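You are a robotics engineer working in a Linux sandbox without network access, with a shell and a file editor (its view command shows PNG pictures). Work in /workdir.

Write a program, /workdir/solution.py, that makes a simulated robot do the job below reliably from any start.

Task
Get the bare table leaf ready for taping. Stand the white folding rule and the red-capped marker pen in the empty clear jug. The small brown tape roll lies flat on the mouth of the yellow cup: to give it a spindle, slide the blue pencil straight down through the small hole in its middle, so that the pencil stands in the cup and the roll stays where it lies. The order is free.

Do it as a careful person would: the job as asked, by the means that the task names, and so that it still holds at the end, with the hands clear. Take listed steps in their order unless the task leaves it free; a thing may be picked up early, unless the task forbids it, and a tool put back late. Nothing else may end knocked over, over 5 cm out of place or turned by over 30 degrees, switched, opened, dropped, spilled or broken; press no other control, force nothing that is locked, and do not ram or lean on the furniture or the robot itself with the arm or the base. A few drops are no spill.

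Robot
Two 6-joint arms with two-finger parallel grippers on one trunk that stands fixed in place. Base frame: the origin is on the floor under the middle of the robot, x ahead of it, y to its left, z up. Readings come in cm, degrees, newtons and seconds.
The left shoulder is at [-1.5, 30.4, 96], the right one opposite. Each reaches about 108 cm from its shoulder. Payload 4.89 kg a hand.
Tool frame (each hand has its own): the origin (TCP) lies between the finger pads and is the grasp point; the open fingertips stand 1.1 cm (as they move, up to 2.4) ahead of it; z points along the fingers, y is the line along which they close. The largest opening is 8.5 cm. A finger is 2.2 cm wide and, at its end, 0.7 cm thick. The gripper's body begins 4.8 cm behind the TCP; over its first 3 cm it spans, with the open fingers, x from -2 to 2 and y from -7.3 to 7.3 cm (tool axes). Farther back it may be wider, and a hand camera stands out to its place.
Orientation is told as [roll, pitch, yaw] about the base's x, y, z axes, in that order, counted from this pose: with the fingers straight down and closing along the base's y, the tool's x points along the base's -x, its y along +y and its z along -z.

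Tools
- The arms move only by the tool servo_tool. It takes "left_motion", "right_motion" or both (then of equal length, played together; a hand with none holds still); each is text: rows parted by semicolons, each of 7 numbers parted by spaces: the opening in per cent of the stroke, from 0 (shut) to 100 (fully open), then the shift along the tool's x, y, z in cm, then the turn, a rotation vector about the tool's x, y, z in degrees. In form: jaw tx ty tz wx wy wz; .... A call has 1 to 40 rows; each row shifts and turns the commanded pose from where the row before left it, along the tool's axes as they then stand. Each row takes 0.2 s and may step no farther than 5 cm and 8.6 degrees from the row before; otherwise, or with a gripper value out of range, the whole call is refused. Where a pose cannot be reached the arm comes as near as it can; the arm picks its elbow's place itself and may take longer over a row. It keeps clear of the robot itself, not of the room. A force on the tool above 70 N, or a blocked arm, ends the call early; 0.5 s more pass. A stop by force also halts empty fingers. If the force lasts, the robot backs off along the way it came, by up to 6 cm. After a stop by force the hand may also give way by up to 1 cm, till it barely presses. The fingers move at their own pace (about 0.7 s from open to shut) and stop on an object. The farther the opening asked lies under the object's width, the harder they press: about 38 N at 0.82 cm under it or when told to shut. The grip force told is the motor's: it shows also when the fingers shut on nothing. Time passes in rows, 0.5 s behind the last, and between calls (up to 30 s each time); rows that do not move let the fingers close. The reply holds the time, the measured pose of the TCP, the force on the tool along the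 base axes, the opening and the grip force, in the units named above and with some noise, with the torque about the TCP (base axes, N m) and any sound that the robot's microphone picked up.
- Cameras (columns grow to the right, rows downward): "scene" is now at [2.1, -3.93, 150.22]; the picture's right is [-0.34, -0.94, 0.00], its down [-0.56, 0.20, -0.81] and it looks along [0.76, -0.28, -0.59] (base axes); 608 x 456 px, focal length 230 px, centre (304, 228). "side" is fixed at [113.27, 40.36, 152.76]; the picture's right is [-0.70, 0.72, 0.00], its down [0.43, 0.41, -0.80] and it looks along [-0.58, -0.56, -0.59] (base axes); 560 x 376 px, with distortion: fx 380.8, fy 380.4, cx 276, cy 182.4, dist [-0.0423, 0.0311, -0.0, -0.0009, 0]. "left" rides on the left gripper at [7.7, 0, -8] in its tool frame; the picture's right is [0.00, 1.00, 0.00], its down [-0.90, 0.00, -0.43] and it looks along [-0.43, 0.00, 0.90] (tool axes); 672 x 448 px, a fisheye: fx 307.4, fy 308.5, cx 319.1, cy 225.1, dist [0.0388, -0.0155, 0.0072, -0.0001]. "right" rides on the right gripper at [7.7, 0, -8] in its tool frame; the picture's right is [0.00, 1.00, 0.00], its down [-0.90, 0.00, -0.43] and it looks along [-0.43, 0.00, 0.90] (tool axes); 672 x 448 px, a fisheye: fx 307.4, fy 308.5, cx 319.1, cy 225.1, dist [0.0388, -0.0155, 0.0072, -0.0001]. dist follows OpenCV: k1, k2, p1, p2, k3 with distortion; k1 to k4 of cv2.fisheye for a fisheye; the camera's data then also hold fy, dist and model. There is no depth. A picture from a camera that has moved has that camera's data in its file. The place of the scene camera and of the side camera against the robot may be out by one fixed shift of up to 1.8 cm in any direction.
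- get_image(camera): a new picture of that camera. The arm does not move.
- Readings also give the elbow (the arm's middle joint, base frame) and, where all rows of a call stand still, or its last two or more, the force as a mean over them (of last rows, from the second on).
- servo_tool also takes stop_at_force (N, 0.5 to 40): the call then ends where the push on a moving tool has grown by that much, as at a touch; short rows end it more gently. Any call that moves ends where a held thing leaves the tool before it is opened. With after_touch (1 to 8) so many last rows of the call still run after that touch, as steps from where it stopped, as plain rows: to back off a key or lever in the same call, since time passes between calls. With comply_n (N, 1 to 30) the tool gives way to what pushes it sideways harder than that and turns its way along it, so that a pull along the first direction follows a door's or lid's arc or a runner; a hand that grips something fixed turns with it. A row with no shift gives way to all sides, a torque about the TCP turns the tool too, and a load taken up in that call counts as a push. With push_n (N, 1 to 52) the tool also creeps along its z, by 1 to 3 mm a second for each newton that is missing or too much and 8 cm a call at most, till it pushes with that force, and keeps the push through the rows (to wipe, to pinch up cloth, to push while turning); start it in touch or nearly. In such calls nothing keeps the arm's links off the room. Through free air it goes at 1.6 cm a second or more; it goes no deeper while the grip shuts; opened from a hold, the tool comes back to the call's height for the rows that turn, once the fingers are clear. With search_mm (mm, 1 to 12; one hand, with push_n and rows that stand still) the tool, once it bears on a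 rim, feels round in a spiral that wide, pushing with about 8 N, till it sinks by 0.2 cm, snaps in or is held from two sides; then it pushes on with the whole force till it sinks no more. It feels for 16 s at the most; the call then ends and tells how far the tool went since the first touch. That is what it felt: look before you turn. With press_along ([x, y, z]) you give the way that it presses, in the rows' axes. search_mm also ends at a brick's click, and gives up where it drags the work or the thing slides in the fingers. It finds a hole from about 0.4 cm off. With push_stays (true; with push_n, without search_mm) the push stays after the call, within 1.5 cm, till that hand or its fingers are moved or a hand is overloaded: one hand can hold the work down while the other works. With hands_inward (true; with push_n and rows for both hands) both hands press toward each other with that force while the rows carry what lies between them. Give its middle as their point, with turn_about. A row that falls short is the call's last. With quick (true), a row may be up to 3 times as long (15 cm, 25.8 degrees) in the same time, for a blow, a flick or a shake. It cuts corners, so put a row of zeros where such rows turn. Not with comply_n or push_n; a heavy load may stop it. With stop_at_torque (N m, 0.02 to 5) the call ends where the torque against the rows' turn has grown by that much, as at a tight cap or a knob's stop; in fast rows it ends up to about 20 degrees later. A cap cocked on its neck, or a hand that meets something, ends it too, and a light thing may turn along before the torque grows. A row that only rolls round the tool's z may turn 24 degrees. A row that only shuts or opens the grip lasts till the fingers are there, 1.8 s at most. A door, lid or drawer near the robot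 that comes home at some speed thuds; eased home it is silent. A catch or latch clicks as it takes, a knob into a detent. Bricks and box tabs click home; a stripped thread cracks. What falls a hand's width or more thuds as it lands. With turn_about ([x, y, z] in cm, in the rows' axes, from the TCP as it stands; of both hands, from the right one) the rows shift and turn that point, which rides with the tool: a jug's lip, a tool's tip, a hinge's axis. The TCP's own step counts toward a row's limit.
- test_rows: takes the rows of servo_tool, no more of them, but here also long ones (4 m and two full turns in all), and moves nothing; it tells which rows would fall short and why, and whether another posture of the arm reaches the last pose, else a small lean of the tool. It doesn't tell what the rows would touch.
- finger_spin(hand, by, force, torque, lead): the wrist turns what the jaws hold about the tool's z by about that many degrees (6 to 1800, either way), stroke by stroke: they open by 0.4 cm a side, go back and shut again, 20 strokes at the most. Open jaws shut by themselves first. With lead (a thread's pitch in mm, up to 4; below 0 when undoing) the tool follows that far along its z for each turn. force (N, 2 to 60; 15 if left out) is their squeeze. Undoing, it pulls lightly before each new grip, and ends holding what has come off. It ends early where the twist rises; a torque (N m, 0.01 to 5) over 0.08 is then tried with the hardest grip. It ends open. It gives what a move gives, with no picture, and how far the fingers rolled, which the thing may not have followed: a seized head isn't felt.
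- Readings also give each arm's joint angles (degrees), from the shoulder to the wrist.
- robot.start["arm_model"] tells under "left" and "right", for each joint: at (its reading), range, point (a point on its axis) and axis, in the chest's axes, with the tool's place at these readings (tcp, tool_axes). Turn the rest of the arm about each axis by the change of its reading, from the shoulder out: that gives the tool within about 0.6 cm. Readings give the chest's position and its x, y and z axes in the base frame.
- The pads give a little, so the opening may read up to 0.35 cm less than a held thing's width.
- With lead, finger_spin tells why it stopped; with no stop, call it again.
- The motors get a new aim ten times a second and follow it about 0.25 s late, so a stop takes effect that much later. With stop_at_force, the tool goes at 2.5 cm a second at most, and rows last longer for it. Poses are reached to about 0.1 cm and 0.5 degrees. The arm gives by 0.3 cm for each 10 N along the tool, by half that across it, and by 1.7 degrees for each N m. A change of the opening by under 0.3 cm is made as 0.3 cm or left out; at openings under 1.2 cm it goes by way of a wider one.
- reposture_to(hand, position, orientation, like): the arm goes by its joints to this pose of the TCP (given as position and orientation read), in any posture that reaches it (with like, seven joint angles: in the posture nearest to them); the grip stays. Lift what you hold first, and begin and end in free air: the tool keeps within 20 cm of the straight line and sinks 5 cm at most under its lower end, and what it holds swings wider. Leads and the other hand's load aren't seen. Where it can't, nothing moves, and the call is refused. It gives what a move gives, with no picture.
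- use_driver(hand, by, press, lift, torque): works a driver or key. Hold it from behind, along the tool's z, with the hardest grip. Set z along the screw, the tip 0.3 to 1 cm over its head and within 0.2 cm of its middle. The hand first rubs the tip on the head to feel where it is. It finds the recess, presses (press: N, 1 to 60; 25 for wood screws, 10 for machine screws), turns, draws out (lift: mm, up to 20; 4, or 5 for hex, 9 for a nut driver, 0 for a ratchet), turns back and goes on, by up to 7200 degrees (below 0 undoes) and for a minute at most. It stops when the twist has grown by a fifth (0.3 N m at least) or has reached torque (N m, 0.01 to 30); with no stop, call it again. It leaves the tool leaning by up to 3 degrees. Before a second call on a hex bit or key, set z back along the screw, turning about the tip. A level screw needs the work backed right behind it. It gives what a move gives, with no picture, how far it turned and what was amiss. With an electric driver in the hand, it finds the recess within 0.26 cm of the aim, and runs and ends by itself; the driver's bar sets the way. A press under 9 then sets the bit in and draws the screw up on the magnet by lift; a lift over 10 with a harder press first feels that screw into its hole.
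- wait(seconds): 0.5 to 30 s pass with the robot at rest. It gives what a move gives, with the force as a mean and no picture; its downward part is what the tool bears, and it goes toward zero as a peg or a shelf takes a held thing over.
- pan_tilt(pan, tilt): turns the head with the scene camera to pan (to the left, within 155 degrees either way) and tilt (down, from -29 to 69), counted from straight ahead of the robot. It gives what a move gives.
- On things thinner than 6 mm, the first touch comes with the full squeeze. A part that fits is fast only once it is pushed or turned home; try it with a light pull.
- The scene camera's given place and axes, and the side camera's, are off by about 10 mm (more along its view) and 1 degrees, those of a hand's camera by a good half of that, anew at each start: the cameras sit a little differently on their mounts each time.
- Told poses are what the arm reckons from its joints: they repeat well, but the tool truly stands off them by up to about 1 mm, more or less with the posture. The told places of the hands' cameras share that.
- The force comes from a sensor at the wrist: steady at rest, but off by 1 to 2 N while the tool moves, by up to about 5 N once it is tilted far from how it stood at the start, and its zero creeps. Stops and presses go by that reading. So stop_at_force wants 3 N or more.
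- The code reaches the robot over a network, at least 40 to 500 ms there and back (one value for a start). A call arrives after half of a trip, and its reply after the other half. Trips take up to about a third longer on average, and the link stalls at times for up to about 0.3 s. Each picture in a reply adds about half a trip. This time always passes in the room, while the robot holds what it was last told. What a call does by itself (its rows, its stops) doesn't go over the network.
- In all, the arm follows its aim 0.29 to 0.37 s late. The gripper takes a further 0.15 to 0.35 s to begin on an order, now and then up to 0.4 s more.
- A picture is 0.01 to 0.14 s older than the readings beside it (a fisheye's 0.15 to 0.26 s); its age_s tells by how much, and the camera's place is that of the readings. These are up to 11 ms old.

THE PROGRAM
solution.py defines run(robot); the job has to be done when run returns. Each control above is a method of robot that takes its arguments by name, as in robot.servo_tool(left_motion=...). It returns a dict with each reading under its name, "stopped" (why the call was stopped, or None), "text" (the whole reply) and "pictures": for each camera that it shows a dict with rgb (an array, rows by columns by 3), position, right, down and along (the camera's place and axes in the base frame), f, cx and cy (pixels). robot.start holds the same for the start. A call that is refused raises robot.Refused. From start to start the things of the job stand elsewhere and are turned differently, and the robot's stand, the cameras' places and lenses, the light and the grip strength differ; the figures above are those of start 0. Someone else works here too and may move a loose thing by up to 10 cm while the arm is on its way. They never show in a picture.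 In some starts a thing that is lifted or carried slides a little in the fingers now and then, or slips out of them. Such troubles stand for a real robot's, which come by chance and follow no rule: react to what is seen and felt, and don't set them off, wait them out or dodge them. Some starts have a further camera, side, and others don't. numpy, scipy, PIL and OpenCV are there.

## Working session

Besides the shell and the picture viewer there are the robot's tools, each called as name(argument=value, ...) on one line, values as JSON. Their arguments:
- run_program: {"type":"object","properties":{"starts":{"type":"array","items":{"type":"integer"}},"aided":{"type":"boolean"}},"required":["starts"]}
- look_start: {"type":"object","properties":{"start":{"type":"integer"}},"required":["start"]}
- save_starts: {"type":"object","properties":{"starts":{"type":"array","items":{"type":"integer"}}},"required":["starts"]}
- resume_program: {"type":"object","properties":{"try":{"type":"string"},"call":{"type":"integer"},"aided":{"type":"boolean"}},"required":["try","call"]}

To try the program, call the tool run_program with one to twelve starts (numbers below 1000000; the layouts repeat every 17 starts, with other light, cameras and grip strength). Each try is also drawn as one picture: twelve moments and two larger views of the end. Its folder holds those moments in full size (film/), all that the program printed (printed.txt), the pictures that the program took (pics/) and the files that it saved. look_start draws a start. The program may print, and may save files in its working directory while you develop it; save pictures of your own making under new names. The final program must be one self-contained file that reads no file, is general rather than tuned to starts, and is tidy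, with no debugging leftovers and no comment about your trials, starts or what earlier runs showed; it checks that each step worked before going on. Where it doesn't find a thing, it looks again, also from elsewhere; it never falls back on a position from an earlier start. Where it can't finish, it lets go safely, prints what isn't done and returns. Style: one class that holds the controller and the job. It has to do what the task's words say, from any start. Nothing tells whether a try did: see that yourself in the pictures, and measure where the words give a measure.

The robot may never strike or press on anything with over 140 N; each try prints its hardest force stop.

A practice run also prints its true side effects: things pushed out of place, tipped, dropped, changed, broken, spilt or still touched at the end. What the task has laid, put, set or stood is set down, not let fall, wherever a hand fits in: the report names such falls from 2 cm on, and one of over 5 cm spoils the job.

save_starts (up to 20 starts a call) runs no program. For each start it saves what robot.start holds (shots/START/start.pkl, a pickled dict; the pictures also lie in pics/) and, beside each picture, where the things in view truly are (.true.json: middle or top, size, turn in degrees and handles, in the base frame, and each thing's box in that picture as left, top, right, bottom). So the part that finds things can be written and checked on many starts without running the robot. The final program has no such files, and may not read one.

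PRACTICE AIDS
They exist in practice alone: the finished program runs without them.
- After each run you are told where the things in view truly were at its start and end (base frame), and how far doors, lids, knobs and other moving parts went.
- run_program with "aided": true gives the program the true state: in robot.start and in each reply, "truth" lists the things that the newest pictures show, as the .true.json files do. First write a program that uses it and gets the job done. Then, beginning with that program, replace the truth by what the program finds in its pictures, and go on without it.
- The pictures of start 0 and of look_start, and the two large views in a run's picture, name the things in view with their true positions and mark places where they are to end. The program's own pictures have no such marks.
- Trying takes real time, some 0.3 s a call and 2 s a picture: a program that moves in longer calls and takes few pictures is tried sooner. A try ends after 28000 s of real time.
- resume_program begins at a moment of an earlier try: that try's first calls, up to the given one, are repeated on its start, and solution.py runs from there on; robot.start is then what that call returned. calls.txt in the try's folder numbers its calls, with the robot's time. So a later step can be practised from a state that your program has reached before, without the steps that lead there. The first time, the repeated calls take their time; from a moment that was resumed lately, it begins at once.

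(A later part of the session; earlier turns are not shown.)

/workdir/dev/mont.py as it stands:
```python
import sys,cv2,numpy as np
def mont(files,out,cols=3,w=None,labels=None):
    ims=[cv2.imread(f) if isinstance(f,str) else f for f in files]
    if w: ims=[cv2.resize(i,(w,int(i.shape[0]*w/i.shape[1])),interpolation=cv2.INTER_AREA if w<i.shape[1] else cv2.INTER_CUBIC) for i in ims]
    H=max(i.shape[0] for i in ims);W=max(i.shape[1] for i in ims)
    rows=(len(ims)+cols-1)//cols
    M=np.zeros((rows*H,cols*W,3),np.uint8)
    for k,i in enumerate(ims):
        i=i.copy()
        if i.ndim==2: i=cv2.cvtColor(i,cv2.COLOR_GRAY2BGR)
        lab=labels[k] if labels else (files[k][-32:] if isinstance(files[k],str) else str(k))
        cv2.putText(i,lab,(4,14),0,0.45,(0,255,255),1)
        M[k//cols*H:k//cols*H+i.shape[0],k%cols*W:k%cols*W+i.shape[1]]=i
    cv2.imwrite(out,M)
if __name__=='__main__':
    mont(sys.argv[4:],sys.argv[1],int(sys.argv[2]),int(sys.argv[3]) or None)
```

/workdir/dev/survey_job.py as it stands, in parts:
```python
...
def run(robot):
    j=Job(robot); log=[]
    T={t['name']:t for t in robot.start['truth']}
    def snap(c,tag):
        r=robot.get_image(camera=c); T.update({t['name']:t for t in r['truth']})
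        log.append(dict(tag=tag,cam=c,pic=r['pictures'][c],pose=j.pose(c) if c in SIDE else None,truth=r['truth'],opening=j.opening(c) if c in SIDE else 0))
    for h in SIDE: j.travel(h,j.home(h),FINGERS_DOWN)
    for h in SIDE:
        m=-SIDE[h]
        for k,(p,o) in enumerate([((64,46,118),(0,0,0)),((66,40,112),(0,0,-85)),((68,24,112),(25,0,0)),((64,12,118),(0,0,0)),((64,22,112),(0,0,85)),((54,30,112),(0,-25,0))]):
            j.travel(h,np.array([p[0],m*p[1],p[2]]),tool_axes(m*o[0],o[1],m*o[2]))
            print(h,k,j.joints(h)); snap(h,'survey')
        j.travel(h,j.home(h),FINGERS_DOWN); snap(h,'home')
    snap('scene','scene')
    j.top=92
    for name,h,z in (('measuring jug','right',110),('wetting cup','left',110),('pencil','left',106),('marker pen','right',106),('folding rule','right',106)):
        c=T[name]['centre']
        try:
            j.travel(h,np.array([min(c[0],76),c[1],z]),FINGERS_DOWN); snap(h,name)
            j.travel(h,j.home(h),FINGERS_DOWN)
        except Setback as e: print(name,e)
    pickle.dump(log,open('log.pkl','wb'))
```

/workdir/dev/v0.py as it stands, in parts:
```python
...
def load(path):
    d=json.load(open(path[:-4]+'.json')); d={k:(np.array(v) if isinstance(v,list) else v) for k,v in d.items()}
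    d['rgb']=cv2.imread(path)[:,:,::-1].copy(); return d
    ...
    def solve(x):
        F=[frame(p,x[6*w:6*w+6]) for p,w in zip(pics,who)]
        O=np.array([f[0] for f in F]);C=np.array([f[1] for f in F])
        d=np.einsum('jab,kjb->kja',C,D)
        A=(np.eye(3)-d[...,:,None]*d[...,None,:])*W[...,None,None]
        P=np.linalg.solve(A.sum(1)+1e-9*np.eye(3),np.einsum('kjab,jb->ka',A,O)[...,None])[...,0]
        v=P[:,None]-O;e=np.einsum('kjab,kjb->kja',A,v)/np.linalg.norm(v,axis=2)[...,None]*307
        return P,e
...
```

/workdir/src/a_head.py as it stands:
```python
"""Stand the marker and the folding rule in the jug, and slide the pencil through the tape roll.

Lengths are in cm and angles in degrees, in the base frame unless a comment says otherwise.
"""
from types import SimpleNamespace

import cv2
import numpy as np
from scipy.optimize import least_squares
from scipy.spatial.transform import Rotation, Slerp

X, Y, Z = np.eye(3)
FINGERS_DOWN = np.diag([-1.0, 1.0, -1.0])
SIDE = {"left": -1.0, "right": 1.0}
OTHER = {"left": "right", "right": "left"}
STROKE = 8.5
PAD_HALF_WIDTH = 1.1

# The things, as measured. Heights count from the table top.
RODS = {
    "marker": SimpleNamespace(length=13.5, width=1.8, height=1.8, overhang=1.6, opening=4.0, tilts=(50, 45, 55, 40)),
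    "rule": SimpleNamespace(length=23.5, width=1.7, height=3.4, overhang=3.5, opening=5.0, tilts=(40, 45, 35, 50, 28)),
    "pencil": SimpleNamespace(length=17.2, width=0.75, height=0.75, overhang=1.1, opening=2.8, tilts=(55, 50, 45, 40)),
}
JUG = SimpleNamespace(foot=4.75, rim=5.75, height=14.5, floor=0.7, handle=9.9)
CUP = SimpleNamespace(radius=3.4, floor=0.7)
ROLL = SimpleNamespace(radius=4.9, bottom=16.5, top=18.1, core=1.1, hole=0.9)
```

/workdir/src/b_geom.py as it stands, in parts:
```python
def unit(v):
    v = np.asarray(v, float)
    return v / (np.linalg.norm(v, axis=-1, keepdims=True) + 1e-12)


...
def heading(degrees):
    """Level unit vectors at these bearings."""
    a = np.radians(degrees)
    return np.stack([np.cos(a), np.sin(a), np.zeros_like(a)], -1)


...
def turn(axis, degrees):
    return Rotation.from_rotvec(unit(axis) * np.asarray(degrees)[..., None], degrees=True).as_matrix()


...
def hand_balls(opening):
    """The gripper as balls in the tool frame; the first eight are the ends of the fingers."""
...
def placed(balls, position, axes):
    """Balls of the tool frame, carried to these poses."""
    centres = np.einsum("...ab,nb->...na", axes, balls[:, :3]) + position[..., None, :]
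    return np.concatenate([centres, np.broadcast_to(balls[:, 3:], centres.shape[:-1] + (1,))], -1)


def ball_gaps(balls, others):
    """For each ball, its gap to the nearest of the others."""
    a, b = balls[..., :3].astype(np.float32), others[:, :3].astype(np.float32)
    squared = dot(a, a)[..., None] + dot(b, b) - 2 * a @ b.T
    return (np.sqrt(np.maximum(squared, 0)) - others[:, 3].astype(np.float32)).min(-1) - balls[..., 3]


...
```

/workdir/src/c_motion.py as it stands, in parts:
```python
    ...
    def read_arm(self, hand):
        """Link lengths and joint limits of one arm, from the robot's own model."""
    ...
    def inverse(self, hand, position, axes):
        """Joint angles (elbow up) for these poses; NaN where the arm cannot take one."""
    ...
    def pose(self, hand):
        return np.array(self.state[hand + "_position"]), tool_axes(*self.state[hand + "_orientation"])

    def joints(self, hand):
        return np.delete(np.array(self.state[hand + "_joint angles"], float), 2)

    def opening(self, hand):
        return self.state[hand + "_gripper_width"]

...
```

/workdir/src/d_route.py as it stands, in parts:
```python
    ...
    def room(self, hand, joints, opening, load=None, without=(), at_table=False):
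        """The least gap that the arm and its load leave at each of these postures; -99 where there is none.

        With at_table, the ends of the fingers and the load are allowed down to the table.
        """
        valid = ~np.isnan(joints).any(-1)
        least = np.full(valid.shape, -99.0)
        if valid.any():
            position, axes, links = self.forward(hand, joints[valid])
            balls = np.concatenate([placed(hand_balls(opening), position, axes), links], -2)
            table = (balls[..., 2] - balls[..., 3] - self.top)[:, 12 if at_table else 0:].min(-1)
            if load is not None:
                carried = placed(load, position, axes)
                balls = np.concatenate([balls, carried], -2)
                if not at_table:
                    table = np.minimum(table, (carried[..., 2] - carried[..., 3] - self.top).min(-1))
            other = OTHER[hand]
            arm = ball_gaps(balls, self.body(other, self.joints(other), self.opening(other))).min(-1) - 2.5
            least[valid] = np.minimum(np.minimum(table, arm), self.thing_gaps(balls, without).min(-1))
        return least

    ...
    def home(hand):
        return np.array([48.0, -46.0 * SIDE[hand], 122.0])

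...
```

run_program(starts=[0,1,2,3,4,5,6,7,8,9,10,11], aided=true)

```text
start 0: the program ran to its end; ended at 85 s after 43 calls; force stops 0; side effects: none; picture: runs/003_start0/film.png
truly, at the start (base frame, cm): marker pen middle [65.1, -20.1, 82.9], turned -91.0 degrees; measuring jug middle [78.6, -34.6, 89.2], turned -83.0 degrees; folding rule middle [64.3, -55.7, 83.7], turned -39.0 degrees; pencil middle [74.6, 16.3, 82.4], turned -44.0 degrees; wetting cup middle [80.6, -4.0, 90.3], turned 52.0 degrees
truly, at the end (base frame, cm): marker pen middle [65.1, -20.1, 82.9], turned -91.0 degrees; measuring jug middle [78.6, -34.6, 89.2], turned -83.0 degrees; folding rule middle [64.3, -55.7, 83.7], turned -39.0 degrees; pencil middle [74.6, 16.3, 82.4], turned -44.0 degrees; wetting cup middle [80.6, -4.0, 90.3], turned 52.0 degrees
left 0 [-17.3  10.3  73.3  83.6  90.1 -17.3]
left 1 [-11.1  12.7  79.1  91.7  89.6 -95.9]
left 2 [ 13.3  24.8  64.5  82.9 114.7  14.6]
left 3 [15.6 20.9 59.6 80.6 90.1 15.3]
left 4 [ 6.4 14.6 76.8 91.2 89.9 91.7]
left 5 [ -2.3 -14.1 115.3 126.3  88.9  -2. ]
right 0 [-17.3  10.3  73.3  83.5  90.  -17.3]
right 1 [-10.9  12.8  78.9  91.6  90.1 -96. ]
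right 2 [ 13.1  24.5  65.   83.4 114.3  14.8]
right 3 [15.4 20.8 59.6 80.5 89.9 15.3]
right 4 [ 6.5 14.9 76.5 91.2 90.2 91.5]
right 5 [ -2.2 -14.1 115.3 126.4  89.   -2.1]
wetting cup no clear way for the left hand

start 1: the program ran to its end; ended at 98 s after 46 calls; force stops 0; side effects: none; picture: runs/003_start1/film.png
truly, at the start (base frame, cm): marker pen middle [52.9, 3.0, 82.9], turned -73.0 degrees; measuring jug middle [71.6, -14.5, 89.2], turned 145.0 degrees; folding rule middle [74.7, -47.3, 83.7], turned 138.0 degrees; pencil middle [74.0, 37.9, 82.4], turned -144.0 degrees; wetting cup middle [56.6, 15.8, 90.3], turned -44.0 degrees; small tape roll middle [56.6, 15.8, 99.3], turned -44.0 degrees
truly, at the end (base frame, cm): marker pen middle [52.9, 3.0, 82.9], turned -73.0 degrees; measuring jug middle [71.6, -14.5, 89.2], turned 145.0 degrees; folding rule middle [74.7, -47.3, 83.7], turned 138.0 degrees; pencil middle [74.0, 37.9, 82.4], turned -144.0 degrees; wetting cup middle [56.6, 15.8, 90.3], turned -44.0 degrees; small tape roll middle [56.6, 15.8, 99.3], turned -44.0 degrees
left 0 [-17.1  10.6  73.   83.3  90.1 -17. ]
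left 1 [-10.9  12.4  79.6  92.5  90.2 -96.4]
left 2 [ 13.   24.6  64.8  83.2 114.2  14.4]
left 3 [15.5 21.  59.3 80.3 90.  15.4]
left 4 [ 6.4 14.7 76.8 91.3 89.9 91.8]
left 5 [ -2.2 -13.9 115.1 126.2  89.3  -2.1]
right 0 [-17.3  10.4  73.1  83.3  90.  -17.4]
right 1 [-10.9  12.9  78.8  91.5  90.2 -95.9]
right 2 [ 13.1  24.6  65.   83.7 114.3  14.4]
right 3 [15.6 20.8 59.8 81.  90.3 16.1]
right 4 [ 6.3 14.7 76.7 91.1 89.7 91.2]
right 5 [ -2.1 -13.9 114.9 125.8  89.3  -2.1]

start 2: the program ran to its end; ended at 103 s after 46 calls; force stops 0; side effects: none; picture: runs/003_start2/film.png
truly, at the start (base frame, cm): marker pen middle [75.5, -17.4, 82.9], turned -115.0 degrees; measuring jug middle [59.2, -26.3, 89.2], turned 141.0 degrees; folding rule middle [61.4, -58.9, 83.7], turned -74.0 degrees; pencil middle [82.2, 30.9, 82.4], turned 83.0 degrees; wetting cup middle [52.4, 6.1, 90.3], turned -151.0 degrees; small tape roll middle [52.4, 6.1, 99.3], turned -151.0 degrees
truly, at the end (base frame, cm): marker pen middle [75.5, -17.4, 82.9], turned -115.0 degrees; measuring jug middle [59.2, -26.3, 89.2], turned 141.0 degrees; folding rule middle [61.4, -58.9, 83.7], turned -74.0 degrees; pencil middle [82.2, 30.9, 82.4], turned 83.0 degrees; wetting cup middle [52.4, 6.1, 90.3], turned -151.0 degrees
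left 0 [-17.2  10.3  73.3  83.6  90.  -17.5]
left 1 [-10.9  12.6  79.1  91.9  90.1 -96.1]
left 2 [ 13.1  24.8  64.6  83.  114.3  14.7]
left 3 [15.5 21.  59.4 80.5 89.8 15.3]
left 4 [ 6.5 14.5 76.8 91.2 90.2 91.3]
left 5 [ -2.3 -14.  115.3 126.6  88.8  -2. ]
right 0 [-17.2  10.4  73.1  83.3  90.1 -17.2]
right 1 [-11.1  12.7  79.   91.6  89.9 -96.2]
right 2 [ 13.2  24.6  64.9  83.5 114.5  14.7]
right 3 [15.5 20.9 59.6 80.6 89.9 15.6]
right 4 [ 6.4 14.8 76.2 90.8 90.2 91.4]
right 5 [ -2.4 -14.  115.3 126.5  88.6  -2.4]

start 3: the program ran to its end; ended at 92 s after 43 calls; force stops 0; side effects: none; picture: runs/003_start3/film.png
truly, at the start (base frame, cm): marker pen middle [63.2, 24.2, 82.9], turned -95.0 degrees; measuring jug middle [75.8, -0.7, 89.2], turned 71.0 degrees; folding rule middle [57.9, -19.1, 83.7], turned 114.0 degrees; pencil middle [73.2, 50.3, 82.4], turned -148.0 degrees; wetting cup middle [82.8, 21.8, 90.3], turned 76.0 degrees
truly, at the end (base frame, cm): marker pen middle [63.2, 24.2, 82.9], turned -95.0 degrees; measuring jug middle [75.8, -0.7, 89.2], turned 71.0 degrees; folding rule middle [57.9, -19.1, 83.7], turned 114.0 degrees; pencil middle [73.2, 50.3, 82.4], turned -148.0 degrees; wetting cup middle [82.8, 21.8, 90.3], turned 76.0 degrees
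left 0 [-17.3  10.3  73.2  83.5  90.  -17.3]
left 1 [-11.   12.9  79.   91.7  90.1 -96.2]
left 2 [ 13.2  24.5  65.1  83.7 114.4  14.9]
left 3 [15.4 21.  59.3 80.3 89.9 15.2]
left 4 [ 6.5 14.7 76.6 91.  90.1 91.4]
left 5 [ -2.2 -14.1 115.3 126.4  89.   -1.9]
right 0 [-17.1  10.4  73.1  83.4  90.1 -17.1]
right 1 [-11.1  12.6  79.4  92.1  89.9 -96.2]
right 2 [ 13.2  24.4  65.1  83.6 114.3  14.2]
right 3 [15.6 21.1 59.2 80.4 90.2 15.9]
right 4 [ 6.3 14.6 76.8 91.2 89.8 91.2]
right 5 [ -2.1 -14.  115.3 126.6  89.2  -1.8]
marker pen no clear way for the right hand

start 4: the program ran to its end; ended at 95 s after 46 calls; force stops 0; side effects: none; picture: runs/003_start4/film.png
truly, at the start (base frame, cm): marker pen middle [57.7, -7.3, 82.9], turned 117.0 degrees; measuring jug middle [71.4, -30.0, 89.2], turned 80.0 degrees; folding rule middle [59.5, -59.5, 83.7], turned 10.0 degrees; pencil middle [52.0, 29.8, 82.4], turned -117.0 degrees; wetting cup middle [59.9, 15.0, 90.3], turned -176.0 degrees; small tape roll middle [59.9, 15.0, 99.3], turned -176.0 degrees
truly, at the end (base frame, cm): marker pen middle [57.7, -7.3, 82.9], turned 117.0 degrees; measuring jug middle [71.4, -30.0, 89.2], turned 80.0 degrees; folding rule middle [59.5, -59.5, 83.7], turned 10.0 degrees; pencil middle [52.0, 29.8, 82.4], turned -117.0 degrees; wetting cup middle [59.9, 15.0, 90.3], turned -176.0 degrees; small tape roll middle [59.9, 15.0, 99.3], turned -176.0 degrees
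left 0 [-17.2  10.4  73.1  83.5  90.1 -17.3]
left 1 [-11.   12.8  79.   91.7  90.1 -95.8]
left 2 [ 13.2  24.5  65.1  83.7 114.5  14.6]
left 3 [15.5 21.1 59.1 80.  89.9 15.5]
left 4 [ 6.4 14.6 76.7 91.4 90.1 91.3]
left 5 [ -2.2 -13.9 115.1 126.2  89.1  -1.9]
right 0 [-17.3  10.4  73.1  83.4  90.  -17.3]
right 1 [-11.   12.5  79.5  92.4  90.1 -96. ]
right 2 [ 13.2  24.6  65.   83.4 114.3  14.7]
right 3 [15.5 21.4 58.8 79.9 90.  15.4]
right 4 [ 6.5 14.6 76.6 91.1 90.2 91.8]
right 5 [ -2.3 -14.1 115.4 126.7  88.8  -2. ]

start 5: the program ran to its end; ended at 92 s after 43 calls; force stops 0; side effects: none; picture: runs/003_start5/film.png
truly, at the start (base frame, cm): marker pen middle [77.7, 15.6, 82.9], turned 147.0 degrees; measuring jug middle [76.8, -2.5, 89.2], turned 87.0 degrees; folding rule middle [68.2, -24.7, 83.7], turned 88.0 degrees; pencil middle [78.2, 46.2, 82.4], turned -83.0 degrees; wetting cup middle [58.1, 24.9, 90.3], turned 38.0 degrees; small tape roll middle [58.1, 24.9, 99.3], turned 38.0 degrees
truly, at the end (base frame, cm): marker pen middle [77.7, 15.6, 82.9], turned 147.0 degrees; measuring jug middle [76.8, -2.5, 89.2], turned 87.0 degrees; folding rule middle [68.2, -24.7, 83.7], turned 88.0 degrees; pencil middle [78.2, 46.2, 82.4], turned -83.0 degrees; wetting cup middle [58.1, 24.9, 90.3], turned 38.0 degrees; small tape roll middle [58.1, 24.9, 99.3], turned 38.0 degrees
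left 0 [-17.3  10.5  73.1  83.5  90.  -17.2]
left 1 [-10.9  12.8  79.   91.7  90.2 -95.8]
left 2 [ 13.1  24.1  65.6  84.2 114.1  14.3]
left 3 [15.8 21.2 59.1 80.2 90.6 15.6]
left 4 [ 6.2 14.6 76.8 91.2 89.4 91.1]
left 5 [ -1.8 -13.9 115.1 126.3  89.5  -1.6]
right 0 [-17.2  10.4  73.1  83.5  90.  -17.2]
right 1 [-11.   12.8  79.   91.7  90.1 -96.2]
right 2 [ 13.   24.5  64.9  83.4 114.2  14.4]
right 3 [15.6 21.  59.6 80.7 90.1 15.6]
right 4 [ 6.3 14.6 76.8 91.3 89.8 91.3]
right 5 [ -2.  -14.  115.2 126.3  89.4  -1.7]
marker pen no clear way for the right hand

start 6: the program ran to its end; ended at 78 s after 43 calls; force stops 0; side effects: none; picture: runs/003_start6/film.png
truly, at the start (base frame, cm): marker pen middle [80.6, 9.4, 82.9], turned -145.0 degrees; measuring jug middle [65.3, -3.9, 89.2], turned -173.0 degrees; folding rule middle [62.2, -29.1, 83.7], turned -93.0 degrees; pencil middle [79.3, 60.9, 82.4], turned -176.0 degrees; wetting cup middle [70.7, 31.9, 90.3], turned -175.0 degrees; small tape roll middle [70.7, 31.9, 99.3], turned -175.0 degrees
truly, at the end (base frame, cm): marker pen middle [80.6, 9.4, 82.9], turned -145.0 degrees; measuring jug middle [65.3, -3.9, 89.2], turned -173.0 degrees; folding rule middle [62.2, -29.1, 83.7], turned -93.0 degrees; pencil middle [79.3, 60.9, 82.4], turned -176.0 degrees; wetting cup middle [70.7, 31.9, 90.3], turned -175.0 degrees; small tape roll middle [70.7, 31.9, 99.3], turned -175.0 degrees
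left 0 [-17.3  10.5  73.1  83.5  90.  -17.3]
left 1 [-10.9  12.6  79.2  92.   90.  -95.9]
left 2 [ 13.   24.4  65.1  83.6 114.2  14.1]
left 3 [15.6 21.1 59.2 80.3 90.  15.9]
left 4 [ 6.3 14.6 76.8 91.4 89.9 90.9]
left 5 [ -2.  -14.1 115.1 126.3  89.2  -1.8]
right 0 [-17.3  10.4  73.2  83.6  89.9 -17.2]
right 1 [-10.9  12.7  79.1  91.6  90.3 -96. ]
right 2 [ 13.2  24.3  65.3  83.8 114.4  14.4]
right 3 [15.6 21.1 59.2 80.3 90.2 15.7]
right 4 [ 6.3 14.7 76.7 91.3 89.8 91.2]
right 5 [ -2.4 -14.  115.1 126.1  88.8  -2.3]
marker pen no clear way for the right hand

start 7: the program ran to its end; ended at 93 s after 46 calls; force stops 0; side effects: none; picture: runs/003_start7/film.png
truly, at the start (base frame, cm): marker pen middle [60.6, -11.9, 82.9], turned 5.0 degrees; measuring jug middle [72.0, -34.8, 89.2], turned -154.0 degrees; folding rule middle [64.2, -48.6, 83.7], turned 170.0 degrees; pencil middle [56.8, 6.7, 82.4], turned -179.0 degrees; wetting cup middle [78.2, 11.8, 90.3], turned -111.0 degrees
truly, at the end (base frame, cm): marker pen middle [60.6, -11.9, 82.9], turned 5.0 degrees; measuring jug middle [72.0, -34.8, 89.2], turned -154.0 degrees; folding rule middle [64.2, -48.6, 83.7], turned 170.0 degrees; pencil middle [56.8, 6.7, 82.4], turned -179.0 degrees; wetting cup middle [78.2, 11.8, 90.3], turned -111.0 degrees
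left 0 [-17.2  10.5  73.1  83.4  90.1 -17.2]
left 1 [-11.   12.7  79.1  91.7  90.  -96.3]
left 2 [ 13.2  24.8  64.8  83.4 114.6  14.7]
left 3 [15.5 21.1 59.  79.9 89.8 15.3]
left 4 [ 6.3 14.5 77.  91.5 89.9 91.7]
left 5 [ -2.1 -13.9 115.2 126.5  89.2  -2.2]
right 0 [-17.3  10.5  73.   83.4  90.  -17.3]
right 1 [-11.   12.8  79.   91.6  90.2 -95.9]
right 2 [ 13.3  24.3  65.5  84.  114.5  14.4]
right 3 [15.6 21.1 59.1 80.1 90.1 15.6]
right 4 [ 6.3 14.5 76.9 91.4 89.6 91.5]
right 5 [ -2.2 -14.  115.1 126.2  89.2  -2.1]

start 8: the program ran to its end; ended at 85 s after 46 calls; force stops 0; side effects: none; picture: runs/003_start8/film.png
truly, at the start (base frame, cm): marker pen middle [55.6, 0.7, 82.9], turned 131.0 degrees; measuring jug middle [68.8, -21.5, 89.2], turned -42.0 degrees; folding rule middle [70.5, -49.0, 83.7], turned 50.0 degrees; pencil middle [79.5, 32.1, 82.4], turned 94.0 degrees; wetting cup middle [63.1, 14.5, 90.3], turned -136.0 degrees; small tape roll middle [63.1, 14.5, 99.3], turned -136.0 degrees
truly, at the end (base frame, cm): marker pen middle [55.6, 0.7, 82.9], turned 131.0 degrees; measuring jug middle [68.8, -21.5, 89.2], turned -42.0 degrees; folding rule middle [70.5, -49.0, 83.7], turned 50.0 degrees; pencil middle [79.5, 32.1, 82.4], turned 94.0 degrees; wetting cup middle [63.1, 14.5, 90.3], turned -136.0 degrees; small tape roll middle [63.1, 14.5, 99.3], turned -136.0 degrees
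left 0 [-17.3  10.3  73.2  83.6  90.  -17.3]
left 1 [-10.9  12.7  79.1  91.7  90.2 -96.1]
left 2 [ 13.   24.6  64.8  83.4 114.1  14.5]
left 3 [15.5 21.  59.4 80.5 90.  15.6]
left 4 [ 6.5 14.7 76.6 91.  90.3 91.4]
left 5 [ -2.2 -14.1 115.4 126.7  88.9  -1.8]
right 0 [-17.3  10.3  73.3  83.7  90.  -17.3]
right 1 [-10.9  12.9  78.7  91.4  90.1 -95.5]
right 2 [ 13.   24.3  65.2  83.6 114.1  14.1]
right 3 [15.7 20.9 59.6 80.7 90.5 16. ]
right 4 [ 6.4 14.8 76.6 91.  89.8 91.2]
right 5 [ -2.3 -14.  115.4 126.7  88.8  -2.1]

start 9: the program ran to its end; ended at 86 s after 46 calls; force stops 0; side effects: none; picture: runs/003_start9/film.png
truly, at the start (base frame, cm): marker pen middle [51.0, 17.1, 82.9], turned -49.0 degrees; measuring jug middle [68.0, 8.5, 89.2], turned 18.0 degrees; folding rule middle [64.6, -28.3, 83.7], turned -143.0 degrees; pencil middle [51.8, 52.5, 82.4], turned -22.0 degrees; wetting cup middle [68.7, 25.0, 90.3], turned -148.0 degrees; small tape roll middle [68.7, 25.0, 99.3], turned -148.0 degrees
truly, at the end (base frame, cm): marker pen middle [51.0, 17.1, 82.9], turned -49.0 degrees; measuring jug middle [68.0, 8.5, 89.2], turned 18.0 degrees; folding rule middle [64.6, -28.3, 83.7], turned -143.0 degrees; pencil middle [51.8, 52.5, 82.4], turned -22.0 degrees; wetting cup middle [68.7, 25.0, 90.3], turned -148.0 degrees; small tape roll middle [68.7, 25.0, 99.3], turned -148.0 degrees
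left 0 [-17.3  10.4  73.2  83.5  90.  -17.3]
left 1 [-11.   12.7  79.1  91.9  90.2 -95.8]
left 2 [ 13.2  24.4  65.1  83.5 114.3  14.6]
left 3 [15.5 21.  59.5 80.5 89.9 15. ]
left 4 [ 6.4 14.6 76.8 91.1 89.9 91.6]
left 5 [ -2.3 -14.1 115.3 126.4  88.9  -1.8]
right 0 [-17.3  10.4  73.2  83.5  90.  -17.3]
right 1 [-10.8  12.7  79.   91.7  90.3 -95.9]
right 2 [ 13.1  24.3  65.3  83.9 114.3  14.5]
right 3 [15.5 21.2 59.  80.  90.  15.5]
right 4 [ 6.3 14.6 76.8 91.3 89.6 91. ]
right 5 [ -2.1 -14.  115.2 126.3  89.1  -1.7]

start 10: the program ran to its end; ended at 83 s after 43 calls; force stops 0; side effects: none; picture: runs/003_start10/film.png
truly, at the start (base frame, cm): marker pen middle [75.7, -9.1, 82.9], turned 2.0 degrees; measuring jug middle [77.4, -33.5, 89.2], turned 96.0 degrees; folding rule middle [57.9, -31.6, 83.7], turned 77.0 degrees; pencil middle [61.8, 40.5, 82.4], turned 121.0 degrees; wetting cup middle [80.0, -16.4, 90.3], turned -79.0 degrees; small tape roll middle [80.0, -16.4, 99.3], turned -79.0 degrees
truly, at the end (base frame, cm): marker pen middle [75.7, -9.1, 82.9], turned 2.0 degrees; measuring jug middle [77.4, -33.5, 89.2], turned 96.0 degrees; folding rule middle [57.9, -31.6, 83.7], turned 77.0 degrees; pencil middle [61.8, 40.5, 82.4], turned 121.0 degrees; wetting cup middle [80.0, -16.4, 90.3], turned -79.0 degrees
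left 0 [-17.2  10.4  73.2  83.5  90.  -17.2]
left 1 [-10.9  12.8  78.9  91.7  90.2 -95.9]
left 2 [ 13.1  24.5  65.   83.6 114.4  14.4]
left 3 [15.5 21.1 59.2 80.2 90.  15.7]
left 4 [ 6.2 14.5 77.1 91.6 89.5 91.2]
left 5 [ -2.2 -13.9 114.9 125.9  89.1  -2.2]
right 0 [-17.2  10.4  73.2  83.5  90.1 -17.2]
right 1 [-10.9  12.8  79.   91.6  90.2 -95.7]
right 2 [ 13.1  24.2  65.3  83.8 114.3  14.3]
right 3 [15.5 21.3 59.  80.  90.  15.4]
right 4 [ 6.3 14.4 76.9 91.4 89.7 91.2]
right 5 [ -2.2 -14.1 115.2 126.2  89.   -2.2]
wetting cup no clear way for the left hand

start 11: the program ran to its end; ended at 84 s after 46 calls; force stops 0; side effects: none; picture: runs/003_start11/film.png
truly, at the start (base frame, cm): marker pen middle [58.4, -36.1, 82.9], turned 88.0 degrees; measuring jug middle [80.0, -38.9, 89.2], turned -7.0 degrees; folding rule middle [76.2, -58.8, 83.7], turned 30.0 degrees; pencil middle [80.0, 17.5, 82.4], turned 103.0 degrees; wetting cup middle [64.4, 0.0, 90.3], turned 93.0 degrees; small tape roll middle [64.4, 0.0, 99.3], turned 93.0 degrees
truly, at the end (base frame, cm): marker pen middle [58.4, -36.1, 82.9], turned 88.0 degrees; measuring jug middle [80.0, -38.9, 89.2], turned -7.0 degrees; folding rule middle [76.2, -58.8, 83.7], turned 30.0 degrees; pencil middle [80.0, 17.5, 82.4], turned 103.0 degrees; wetting cup middle [64.4, 0.0, 90.3], turned 93.0 degrees
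left 0 [-17.3  10.3  73.3  83.6  90.  -17.3]
left 1 [-10.9  12.8  79.   91.7  90.1 -95.8]
left 2 [ 13.1  24.3  65.2  83.7 114.3  14.5]
left 3 [15.4 20.9 59.5 80.4 89.8 15. ]
left 4 [ 6.3 14.6 76.8 91.3 89.8 91.7]
left 5 [ -2.1 -13.9 114.8 125.7  89.4  -2.1]
right 0 [-17.2  10.4  73.2  83.6  90.  -17.3]
right 1 [-10.9  12.8  78.8  91.5  90.1 -95.9]
right 2 [ 13.2  24.4  65.3  83.7 114.3  14.3]
right 3 [15.4 21.1 59.3 80.4 89.8 15.7]
right 4 [ 6.4 14.6 76.7 91.3 89.9 91.2]
right 5 [ -2.  -13.9 115.1 126.2  89.3  -1.8]
```

```bash
cd /workdir; sed -i 's/print(h,k,j.joints(h)); //; s/print(name,e)/pass/' solution.py dev/survey_job.py
```

```text
(no output)
```

run_program(starts=[12,13,14,15,16], aided=true)

```text
start 12: the program ran to its end; ended at 85 s after 46 calls; force stops 0; side effects: none; picture: runs/004_start12/film.png
truly, at the start (base frame, cm): marker pen middle [65.5, 6.8, 82.9], turned 96.0 degrees; measuring jug middle [77.8, -16.2, 89.2], turned 27.0 degrees; folding rule middle [61.8, -38.0, 83.7], turned -38.0 degrees; pencil middle [59.8, 48.4, 82.4], turned 159.0 degrees; wetting cup middle [64.1, 34.2, 90.3], turned -90.0 degrees; small tape roll middle [64.1, 34.2, 99.3], turned -90.0 degrees
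truly, at the end (base frame, cm): marker pen middle [65.5, 6.8, 82.9], turned 96.0 degrees; measuring jug middle [77.8, -16.2, 89.2], turned 27.0 degrees; folding rule middle [61.8, -38.0, 83.7], turned -38.0 degrees; pencil middle [59.8, 48.4, 82.4], turned 159.0 degrees; wetting cup middle [64.1, 34.2, 90.3], turned -90.0 degrees; small tape roll middle [64.1, 34.2, 99.3], turned -90.0 degrees

start 13: the program ran to its end; ended at 82 s after 46 calls; force stops 0; side effects: none; picture: runs/004_start13/film.png
truly, at the start (base frame, cm): marker pen middle [52.7, -26.5, 82.9], turned -148.0 degrees; measuring jug middle [68.9, -44.7, 89.2], turned -79.0 degrees; folding rule middle [48.8, -48.7, 83.7], turned 87.0 degrees; pencil middle [48.4, 22.0, 82.4], turned 130.0 degrees; wetting cup middle [64.6, -2.4, 90.3], turned 165.0 degrees; small tape roll middle [64.6, -2.4, 99.3], turned 165.0 degrees
truly, at the end (base frame, cm): marker pen middle [52.7, -26.5, 82.9], turned -148.0 degrees; measuring jug middle [68.9, -44.7, 89.2], turned -79.0 degrees; folding rule middle [48.8, -48.7, 83.7], turned 87.0 degrees; pencil middle [48.4, 22.0, 82.4], turned 130.0 degrees; wetting cup middle [64.6, -2.4, 90.3], turned 165.0 degrees

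start 14: the program ran to its end; ended at 83 s after 46 calls; force stops 0; side effects: none; picture: runs/004_start14/film.png
truly, at the start (base frame, cm): marker pen middle [57.0, -31.3, 82.9], turned 83.0 degrees; measuring jug middle [79.1, -14.7, 89.2], turned 90.0 degrees; folding rule middle [70.6, -30.5, 83.7], turned 92.0 degrees; pencil middle [81.0, 25.9, 82.4], turned -35.0 degrees; wetting cup middle [59.9, 8.2, 90.3], turned -169.0 degrees; small tape roll middle [59.9, 8.2, 99.3], turned -169.0 degrees
truly, at the end (base frame, cm): marker pen middle [57.0, -31.3, 82.9], turned 83.0 degrees; measuring jug middle [79.1, -14.7, 89.2], turned 90.0 degrees; folding rule middle [70.6, -30.5, 83.7], turned 92.0 degrees; pencil middle [81.0, 25.9, 82.4], turned -35.0 degrees; wetting cup middle [59.9, 8.2, 90.3], turned -169.0 degrees

start 15: the program ran to its end; ended at 90 s after 46 calls; force stops 0; side effects: none; picture: runs/004_start15/film.png
truly, at the start (base frame, cm): marker pen middle [57.1, 8.2, 82.9], turned 73.0 degrees; measuring jug middle [73.5, -13.4, 89.2], turned -162.0 degrees; folding rule middle [56.8, -30.5, 83.7], turned 154.0 degrees; pencil middle [72.7, 21.6, 82.4], turned 158.0 degrees; wetting cup middle [75.4, 7.6, 90.3], turned 82.0 degrees; small tape roll middle [75.4, 7.6, 99.3], turned 82.0 degrees
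truly, at the end (base frame, cm): marker pen middle [57.1, 8.2, 82.9], turned 73.0 degrees; measuring jug middle [73.5, -13.4, 89.2], turned -162.0 degrees; folding rule middle [56.8, -30.5, 83.7], turned 154.0 degrees; pencil middle [72.7, 21.6, 82.4], turned 158.0 degrees; wetting cup middle [75.4, 7.6, 90.3], turned 82.0 degrees

start 16: the program ran to its end; ended at 73 s after 43 calls; force stops 0; side effects: none; picture: runs/004_start16/film.png
truly, at the start (base frame, cm): marker pen middle [63.8, 4.4, 82.9], turned 86.0 degrees; measuring jug middle [77.9, 6.0, 89.2], turned 127.0 degrees; folding rule middle [60.9, -31.2, 83.7], turned 106.0 degrees; pencil middle [66.1, 46.2, 82.4], turned 136.0 degrees; wetting cup middle [83.7, 46.5, 90.3], turned 151.0 degrees
truly, at the end (base frame, cm): marker pen middle [63.8, 4.4, 82.9], turned 86.0 degrees; measuring jug middle [77.9, 6.0, 89.2], turned 127.0 degrees; folding rule middle [60.9, -31.2, 83.7], turned 106.0 degrees; pencil middle [66.1, 46.2, 82.4], turned 136.0 degrees; wetting cup middle [83.7, 46.5, 90.3], turned 151.0 degrees; small tape roll middle [83.7, 46.5, 99.3], turned 151.0 degrees
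```

```bash
cd /workdir; cat > src/b2_cam.py <<'E'


def camera_frame(view, mount=None):
    """Place and axes of a picture's camera: as told, then corrected by the mount's shift and turn."""
    mount = view.mount if mount is None else mount
    return (view.told_at + view.told_axes @ mount[:3],
            view.told_axes @ Rotation.from_rotvec(mount[3:], degrees=True).as_matrix())


def lens_gain(view, angle):
    k, a2 = view.dist, angle * angle
    return 1 + a2 * (k[0] + a2 * (k[1] + a2 * (k[2] + a2 * k[3])))


def project(view, points):
    """Pixels (column, row) at which a hand camera shows these points."""
    origin, axes = camera_frame(view)
    v = (points - origin) @ axes
    off_axis = np.hypot(v[..., 0], v[..., 1]) + 1e-9
    angle = np.minimum(np.arctan2(off_axis, v[..., 2]), 1.5)
    return view.centre + view.focal * v[..., :2] * (angle * lens_gain(view, angle) / off_axis)[..., None]


def lens_rays(view, pixels):
    """Lines of sight of these pixels, in the camera's axes."""
    flat = (pixels - view.centre) / view.focal
    angle = drawn = np.linalg.norm(flat, axis=-1, keepdims=True) + 1e-12
    for _ in range(6):
        angle = drawn / lens_gain(view, angle)
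    return np.concatenate([flat / drawn * np.sin(angle), np.cos(angle)], -1)


def sample(view, points):
    """Log colours that a picture shows at these points (shape kept), and whether each is in free sight."""
    pixels = project(view, points).astype(np.float32)
    flat = pixels.reshape(-1, 2)
    flat = np.concatenate([flat, np.zeros((-len(flat) % 1024, 2), np.float32)]).reshape(-1, 1024, 2)
    count, shape = pixels.size // 2, pixels.shape[:-1]
    colours = cv2.remap(view.colours, flat, None, cv2.INTER_LINEAR, borderMode=cv2.BORDER_REPLICATE)
    free = cv2.remap(view.free, flat, None, cv2.INTER_NEAREST)
    return colours.reshape(-1, 3)[:count].reshape(*shape, 3), free.ravel()[:count].reshape(shape) > 0


def grid(x0, x1, y0, y1, step, z):
    """Points of a level plane: rows go along x, columns along y."""
    x, y = np.meshgrid(np.arange(x0, x1, step), np.arange(y0, y1, step), indexing="ij")
    return np.stack([x, y, np.full_like(x, z)], -1)


def blur(image, sigma):
    return cv2.GaussianBlur(image, (0, 0), sigma)


def peak_offset(scores, i, j):
    """Sub-cell offset of a peak in a 2-D score, or None where the peak is no sharp one."""
    if not (0 < i < scores.shape[0] - 1 and 0 < j < scores.shape[1] - 1):
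        return None
    s = scores[i - 1:i + 2, j - 1:j + 2].astype(float)
    mixed = (s[2, 2] + s[0, 0] - s[2, 0] - s[0, 2]) / 4
    curve = np.array([[s[2, 1] + s[0, 1] - 2 * s[1, 1], mixed], [mixed, s[1, 2] + s[1, 0] - 2 * s[1, 1]]])
    if np.linalg.eigvalsh(curve)[1] > -0.02:
        return None
    return -np.linalg.solve(curve, [(s[2, 1] - s[0, 1]) / 2, (s[1, 2] - s[1, 0]) / 2])
E
cat > src/e_calib.py <<'E'

    # ------------------------------------------------------------------ pictures and calibration

    def look(self, hand):
        """A new picture of a hand's camera, with the parts that the robot itself hides masked."""
        picture = self.robot.get_image(camera=hand)["pictures"][hand]
        u, _, vt = np.linalg.svd(np.column_stack([picture["right"], picture["down"], picture["along"]]))
        view = SimpleNamespace(
            hand=hand, told_at=np.array(picture["position"], float), told_axes=u @ vt, mount=self.mounts[hand],
            centre=np.array([picture["cx"], picture["cy"]]), focal=np.array([picture["f"], picture["fy"]]),
            dist=picture["dist"], colours=np.log(picture["rgb"].astype(np.float32) + 12), tool=self.pose(hand))
        rows, columns = view.colours.shape[:2]
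        pixels = np.stack(np.meshgrid(np.arange(columns // 2) * 2 + 0.5, np.arange(rows // 2) * 2 + 0.5), -1)
        origin, axes = camera_frame(view)
        rays = lens_rays(view, pixels)
        own = placed(hand_balls(self.opening(hand))[:32], *view.tool)
        hidden = rays[..., 2] < np.cos(np.radians(61))
        for balls, margin in ((own, 0.7 if not view.mount.any() else 0.25), (self.other_arm(hand), 0.8)):
            away = np.linalg.norm(balls[:, :3] - origin, axis=1)
            limit = np.sqrt(np.maximum(1 - ((balls[:, 3] + margin) / away) ** 2, 0))
            hidden |= np.any(rays @ (unit(balls[:, :3] - origin) @ axes).T > limit, -1)
        hidden = cv2.morphologyEx(hidden.astype(np.uint8), cv2.MORPH_CLOSE, np.ones((7, 7), np.uint8))
        view.free = cv2.resize(1 - hidden, (columns, rows), interpolation=cv2.INTER_NEAREST)
        return view

    def other_arm(self, hand):
        other = OTHER[hand]
        return self.body(other, self.joints(other), self.opening(other))

    def match_grain(self, views):
        """Lines of sight (spot, view, 3; zero where unseen) of spots on the table that several views show."""
        step, half, reach = 0.2, 12, 10
        plane = grid(*TABLE_AREA, step, self.top)
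        grains, frees = [], []
        for view in views:
            colours, free = sample(view, plane)
            down = plane - camera_frame(view)[0]
            free &= np.hypot(down[..., 0], down[..., 1]) < -1.5 * down[..., 2]
            grains.append(blur(colours.mean(-1), 1) - blur(colours.mean(-1), 5))
            frees.append(cv2.erode(free.astype(np.uint8), np.ones((2 * (half + reach) + 1,) * 2, np.uint8), borderValue=0))
        spots, unused, span = [], np.ones_like(frees[0]), half + reach
        for first, grain in enumerate(grains):
            corners = cv2.goodFeaturesToTrack(grain, 150, 0.0005, 14, mask=frees[first] * unused, blockSize=13)
            for j, i in [] if corners is None else corners[:, 0].astype(int):
                patch = grain[i - half:i + half + 1, j - half:j + half + 1]
                rays = np.zeros((len(views), 3))
                for k, view in enumerate(views):
                    if frees[k][i, j]:
                        window = grains[k][i - span:i + span + 1, j - span:j + span + 1]
                        scores = cv2.matchTemplate(window, patch, cv2.TM_CCOEFF_NORMED)
                        best = np.unravel_index(scores.argmax(), scores.shape)
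                        offset = peak_offset(scores, *best) if scores.max() > 0.75 else None
                        if offset is not None:
                            point = plane[i, j] + np.append((best + offset - reach) * step, 0)
                            rays[k] = lens_rays(view, project(view, point))
                if np.count_nonzero(rays[:, 2]) >= 3:
                    spots.append(rays)
                    cv2.circle(unused, (int(j), int(i)), 12, 0, -1)
        return np.array(spots).reshape(-1, len(views), 3)

    def calibrate(self, views):
        """Find how the hand cameras truly sit, and the table's height, from the grain seen in these views."""
        rays = self.match_grain(views)
        seen = rays[..., 2] > 0
        if min(seen[:, [view.hand == hand for view in views]].any(1).sum() for hand in SIDE) < 30:
            return False

        def meet(mounts):
            frames = [camera_frame(view, mounts[:6] if view.hand == "left" else mounts[6:]) for view in views]
            origins, axes = (np.array(part) for part in zip(*frames))
            sight = np.einsum("vab,svb->sva", axes, rays)
            across = (np.eye(3) - sight[..., :, None] * sight[..., None, :]) * seen[..., None, None]
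            points = np.linalg.solve(across.sum(1), np.einsum("svab,vb->sa", across, origins)[..., None])[..., 0]
            return points, np.einsum("svab,svb->sva", across, unit(points[:, None] - origins)) * views[0].focal[0]

        fit = least_squares(lambda mounts: np.append(meet(mounts)[1][seen], 0.3 * mounts),
                            np.append(self.mounts["left"], self.mounts["right"]), loss="cauchy", f_scale=0.4)
        points, misses = meet(fit.x)
        heights = points[np.linalg.norm(misses, axis=-1).max(1) < 1.0, 2]
        if len(heights) < 60:
            return False
        self.mounts["left"][:], self.mounts["right"][:] = fit.x[:6], fit.x[6:]
        self.top = np.median(heights[heights < np.percentile(heights, 70)])
        return True
E
sed -i 's/^PAD_HALF_WIDTH = 1.1/PAD_HALF_WIDTH = 1.1\nTABLE_AREA = (35.0, 110.0, -85.0, 85.0)      # x and y range within reach that is searched/' src/a_head.py
python3 - <<'E'
import re
s=open('/workdir/src/d_route.py').read()
s=s.replace("""            other = OTHER[hand]
            arm = ball_gaps(balls, self.body(other, self.joints(other), self.opening(other))).min(-1) - 2.5
""","""            arm = ball_gaps(balls, self.other_arm(hand)).min(-1) - 2.5
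""")
open('/workdir/src/d_route.py','w').write(s)
E
cat > dev/off.py <<'E'
import glob,pickle,sys,time,json,os
import numpy as np
sys.path.insert(0,'/workdir/dev')
from mont import mont
def source():
    f=sorted(glob.glob('/workdir/src/*.py'),key=lambda p:os.path.basename(p).replace('b_','b1_'))
    head=[p for p in f if os.path.basename(p)[0] in 'ab']; tail=[p for p in f if os.path.basename(p)[0]=='z']
    body=[p for p in f if p not in head+tail]
    s=''.join(open(p).read() for p in head)
    if not any('class LeafJob' in open(p).read() for p in head+body): s+='\n\nclass LeafJob:\n'
    return s+''.join(open(p).read() for p in body+tail)
open('/tmp/core.py','w').write(source()); sys.path.insert(0,'/tmp')
from core import *
np.set_printoptions(precision=2,suppress=True,linewidth=200)
NAMES={'marker':'marker pen','rule':'folding rule','pencil':'pencil','jug':'measuring jug','cup':'wetting cup'}
def setstate(j,h,p,R,opening=8.53):
    j.state=dict(j.state)
    j.state[h+'_position']=p; j.state[h+'_orientation']=Rotation.from_matrix(R@FINGERS_DOWN).as_euler('xyz',degrees=True)
    j.state[h+'_joint angles']=np.insert(j.inverse(h,p,R),2,0); j.state[h+'_gripper_width']=opening
def blank(s):
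    j=LeafJob.__new__(LeafJob); st=pickle.load(open(f'/workdir/shots/{s%17}/start.pkl','rb'))
    j.robot=SimpleNamespace(start=st); j.state=st; j.arms={h:j.read_arm(h) for h in SIDE}
    j.jaws={h:STROKE for h in SIDE}; j.things={}; j.top=82.0; j.mounts={h:np.zeros(6) for h in SIDE}
    for h in SIDE: setstate(j,h,j.home(h),FINGERS_DOWN)
    return j
def truth(s):
    T={}
    for f in glob.glob(f'/workdir/shots/{s%17}/pics/*.true.json'):
        for t in json.load(open(f))['things']: T[t['name']]=t
    out={}
    for k,n in NAMES.items():
        t=T[n]; at=np.array(t['centre'],float); d=heading(np.float64(t['yaw']))
        if k=='jug': out[k]=SimpleNamespace(at=np.append((at-2.0*d)[:2],82),handle=t['yaw'])
        elif k=='cup': out[k]=SimpleNamespace(at=np.append(at[:2],82))
        else: out[k]=SimpleNamespace(at=at,along=d)
    return out
def views_of(j,s,tags):
    log=pickle.load(open(glob.glob(f'/workdir/runs/00[34]_start{s}/log.pkl')[0],'rb')); out=[]
    for e in log:
        if e['tag'] in tags and e['cam'] in SIDE:
            h=e['cam']; setstate(j,h,*e['pose']); setstate(j,OTHER[h],j.home(OTHER[h]),FINGERS_DOWN)
            j.robot.get_image=lambda camera:{'pictures':{camera:e['pic']}}
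            v=j.look(h); v.tag=e['tag']; out.append(v)
    for h in SIDE: setstate(j,h,j.home(h),FINGERS_DOWN)
    return out
def show(colours,free=None):
    im=np.clip(np.exp(colours)-12,0,255)
    if free is not None: im=im*(0.45+0.55*(free>0)[...,None])
    return np.ascontiguousarray(im.astype(np.uint8)[...,::-1])
def calibrated(s):
    j=blank(s); c=pickle.load(open('/workdir/dev/cal.pkl','rb'))[s]
    j.mounts={'left':c[0].copy(),'right':c[1].copy()}; j.top=c[2]; return j
E
cat > dev/t5.py <<'E'
from off import *
C={};ims=[]
for s in range(17):
    j=blank(s); V=views_of(j,s,['survey']); t0=time.time()
    ok=j.calibrate(V); a=np.append(j.mounts['left'],j.mounts['right']).copy(); t=j.top
    n=len(j.match_grain(V))
    ok=j.calibrate(V)
    print(s,ok,n,j.mounts['left'],j.mounts['right'],'%.2f %.2f'%(t,j.top),'chg %.2f'%np.abs(a-np.append(j.mounts['left'],j.mounts['right'])).max(),'%.1fs'%(time.time()-t0))
    C[s]=(j.mounts['left'],j.mounts['right'],j.top)
    for v in (V[0],V[6]):
        p,R=v.tool; im=show(v.colours)
        big=cv2.resize(im,None,fx=4,fy=4,interpolation=cv2.INTER_CUBIC)
        cr=[]
        for sy in (-1,1):
            pts=np.array([[x,sy*y,1.1] for x in (-1.1,1.1) for y in (4.265,4.965)])@R.T+p
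            uv=(project(v,pts)+0.5)*4-0.5
            for q in uv: cv2.circle(big,tuple(np.round(q).astype(int)),2,(0,0,255),-1)
            c=uv[2:].mean(0).astype(int); cr.append(big[c[1]-40:c[1]+160,c[0]-90:c[0]+90])
        if s<8: ims.append(np.hstack(cr))
pickle.dump(C,open('/workdir/dev/cal.pkl','wb'))
mont(ims,'/tmp/a.png',4)
E
cd dev; python3 t5.py
```

```text
0 True 338 [ 0.11 -0.04  0.33 -0.52  0.6  -0.35] [ 0.06 -0.06  0.66  0.28 -0.26  0.46] 82.03 82.02 chg 0.01 5.3s
1 True 333 [ 0.38 -0.04 -0.66 -0.35  0.08 -0.47] [-0.05 -0.12  0.25  0.11  0.43  0.01] 82.07 82.06 chg 0.01 5.5s
2 True 321 [-0.58 -0.13  1.1   0.21  0.27  0.  ] [-0.63 -0.42  0.84  0.51  0.19 -0.02] 82.12 82.11 chg 0.04 5.2s
3 True 308 [ 0.18 -0.15  0.97  0.39 -0.04  0.03] [1.02 0.43 0.98 0.12 0.27 0.3 ] 82.06 82.05 chg 0.02 5.5s
4 True 353 [-0.17 -0.68 -0.27  0.06  0.34 -0.09] [ 0.63 -0.22 -1.33 -0.37 -0.54 -0.32] 81.98 81.97 chg 0.01 5.8s
5 True 292 [ 0.58 -0.2  -1.41  0.03  0.63  0.64] [-0.03 -0.43 -0.52 -0.33 -0.35 -0.26] 82.02 82.02 chg 0.03 6.0s
6 True 296 [ 0.57 -0.75  0.2  -0.46  0.12  0.08] [ 0.59 -0.19  0.18  0.4  -0.66 -0.55] 81.99 81.98 chg 0.02 5.6s
7 True 346 [-0.04 -0.14 -0.84  0.17 -0.44  0.18] [ 0.13  0.03 -0.74  0.03 -0.05 -0.23] 81.97 81.97 chg 0.01 5.8s
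8 True 319 [-0.51  0.16  0.08  0.26  0.22  0.25] [-0.03 -0.16 -0.31  0.35  0.12 -0.  ] 81.98 81.99 chg 0.01 6.0s
9 True 307 [-0.45  0.52  0.69  0.11 -0.44 -0.11] [-0.08  0.12 -0.36 -1.02 -0.2  -0.24] 82.04 82.04 chg 0.02 6.0s
10 True 314 [ 0.6   0.52  0.18 -0.07  0.46 -0.44] [ 0.59  0.57 -0.3  -0.49 -0.33  0.12] 82.05 82.05 chg 0.02 5.6s
11 True 314 [-0.1  -0.3   0.84 -0.18  0.4   0.09] [-0.71  0.44 -1.06 -0.04 -0.58 -0.02] 82.00 82.02 chg 0.04 5.7s
12 True 290 [-0.27 -0.01 -0.24 -0.    0.14  0.06] [-0.38 -0.17  0.09  0.08 -0.53  0.22] 82.01 82.01 chg 0.02 5.7s
13 True 356 [-0.64  0.    0.34 -0.48  0.46  0.28] [ 0.59  0.16  0.79 -0.19  0.14  0.06] 82.02 82.03 chg 0.01 5.5s
14 True 301 [-1.22  0.16  2.04  0.27  0.29 -0.29] [-0.06  0.12  0.46 -0.34 -0.18 -0.42] 81.99 81.99 chg 0.07 5.6s
15 True 339 [ 0.25  0.22 -0.18  0.08  0.3  -0.01] [-0.31  0.39  0.71  0.01 -0.27 -0.02] 82.02 82.03 chg 0.02 5.7s
16 True 312 [-0.71  0.2  -0.69 -0.09  0.29 -0.07] [ 0.39  0.31 -0.17  0.69  0.01 -0.04] 82.12 82.14 chg 0.05 5.6s
```

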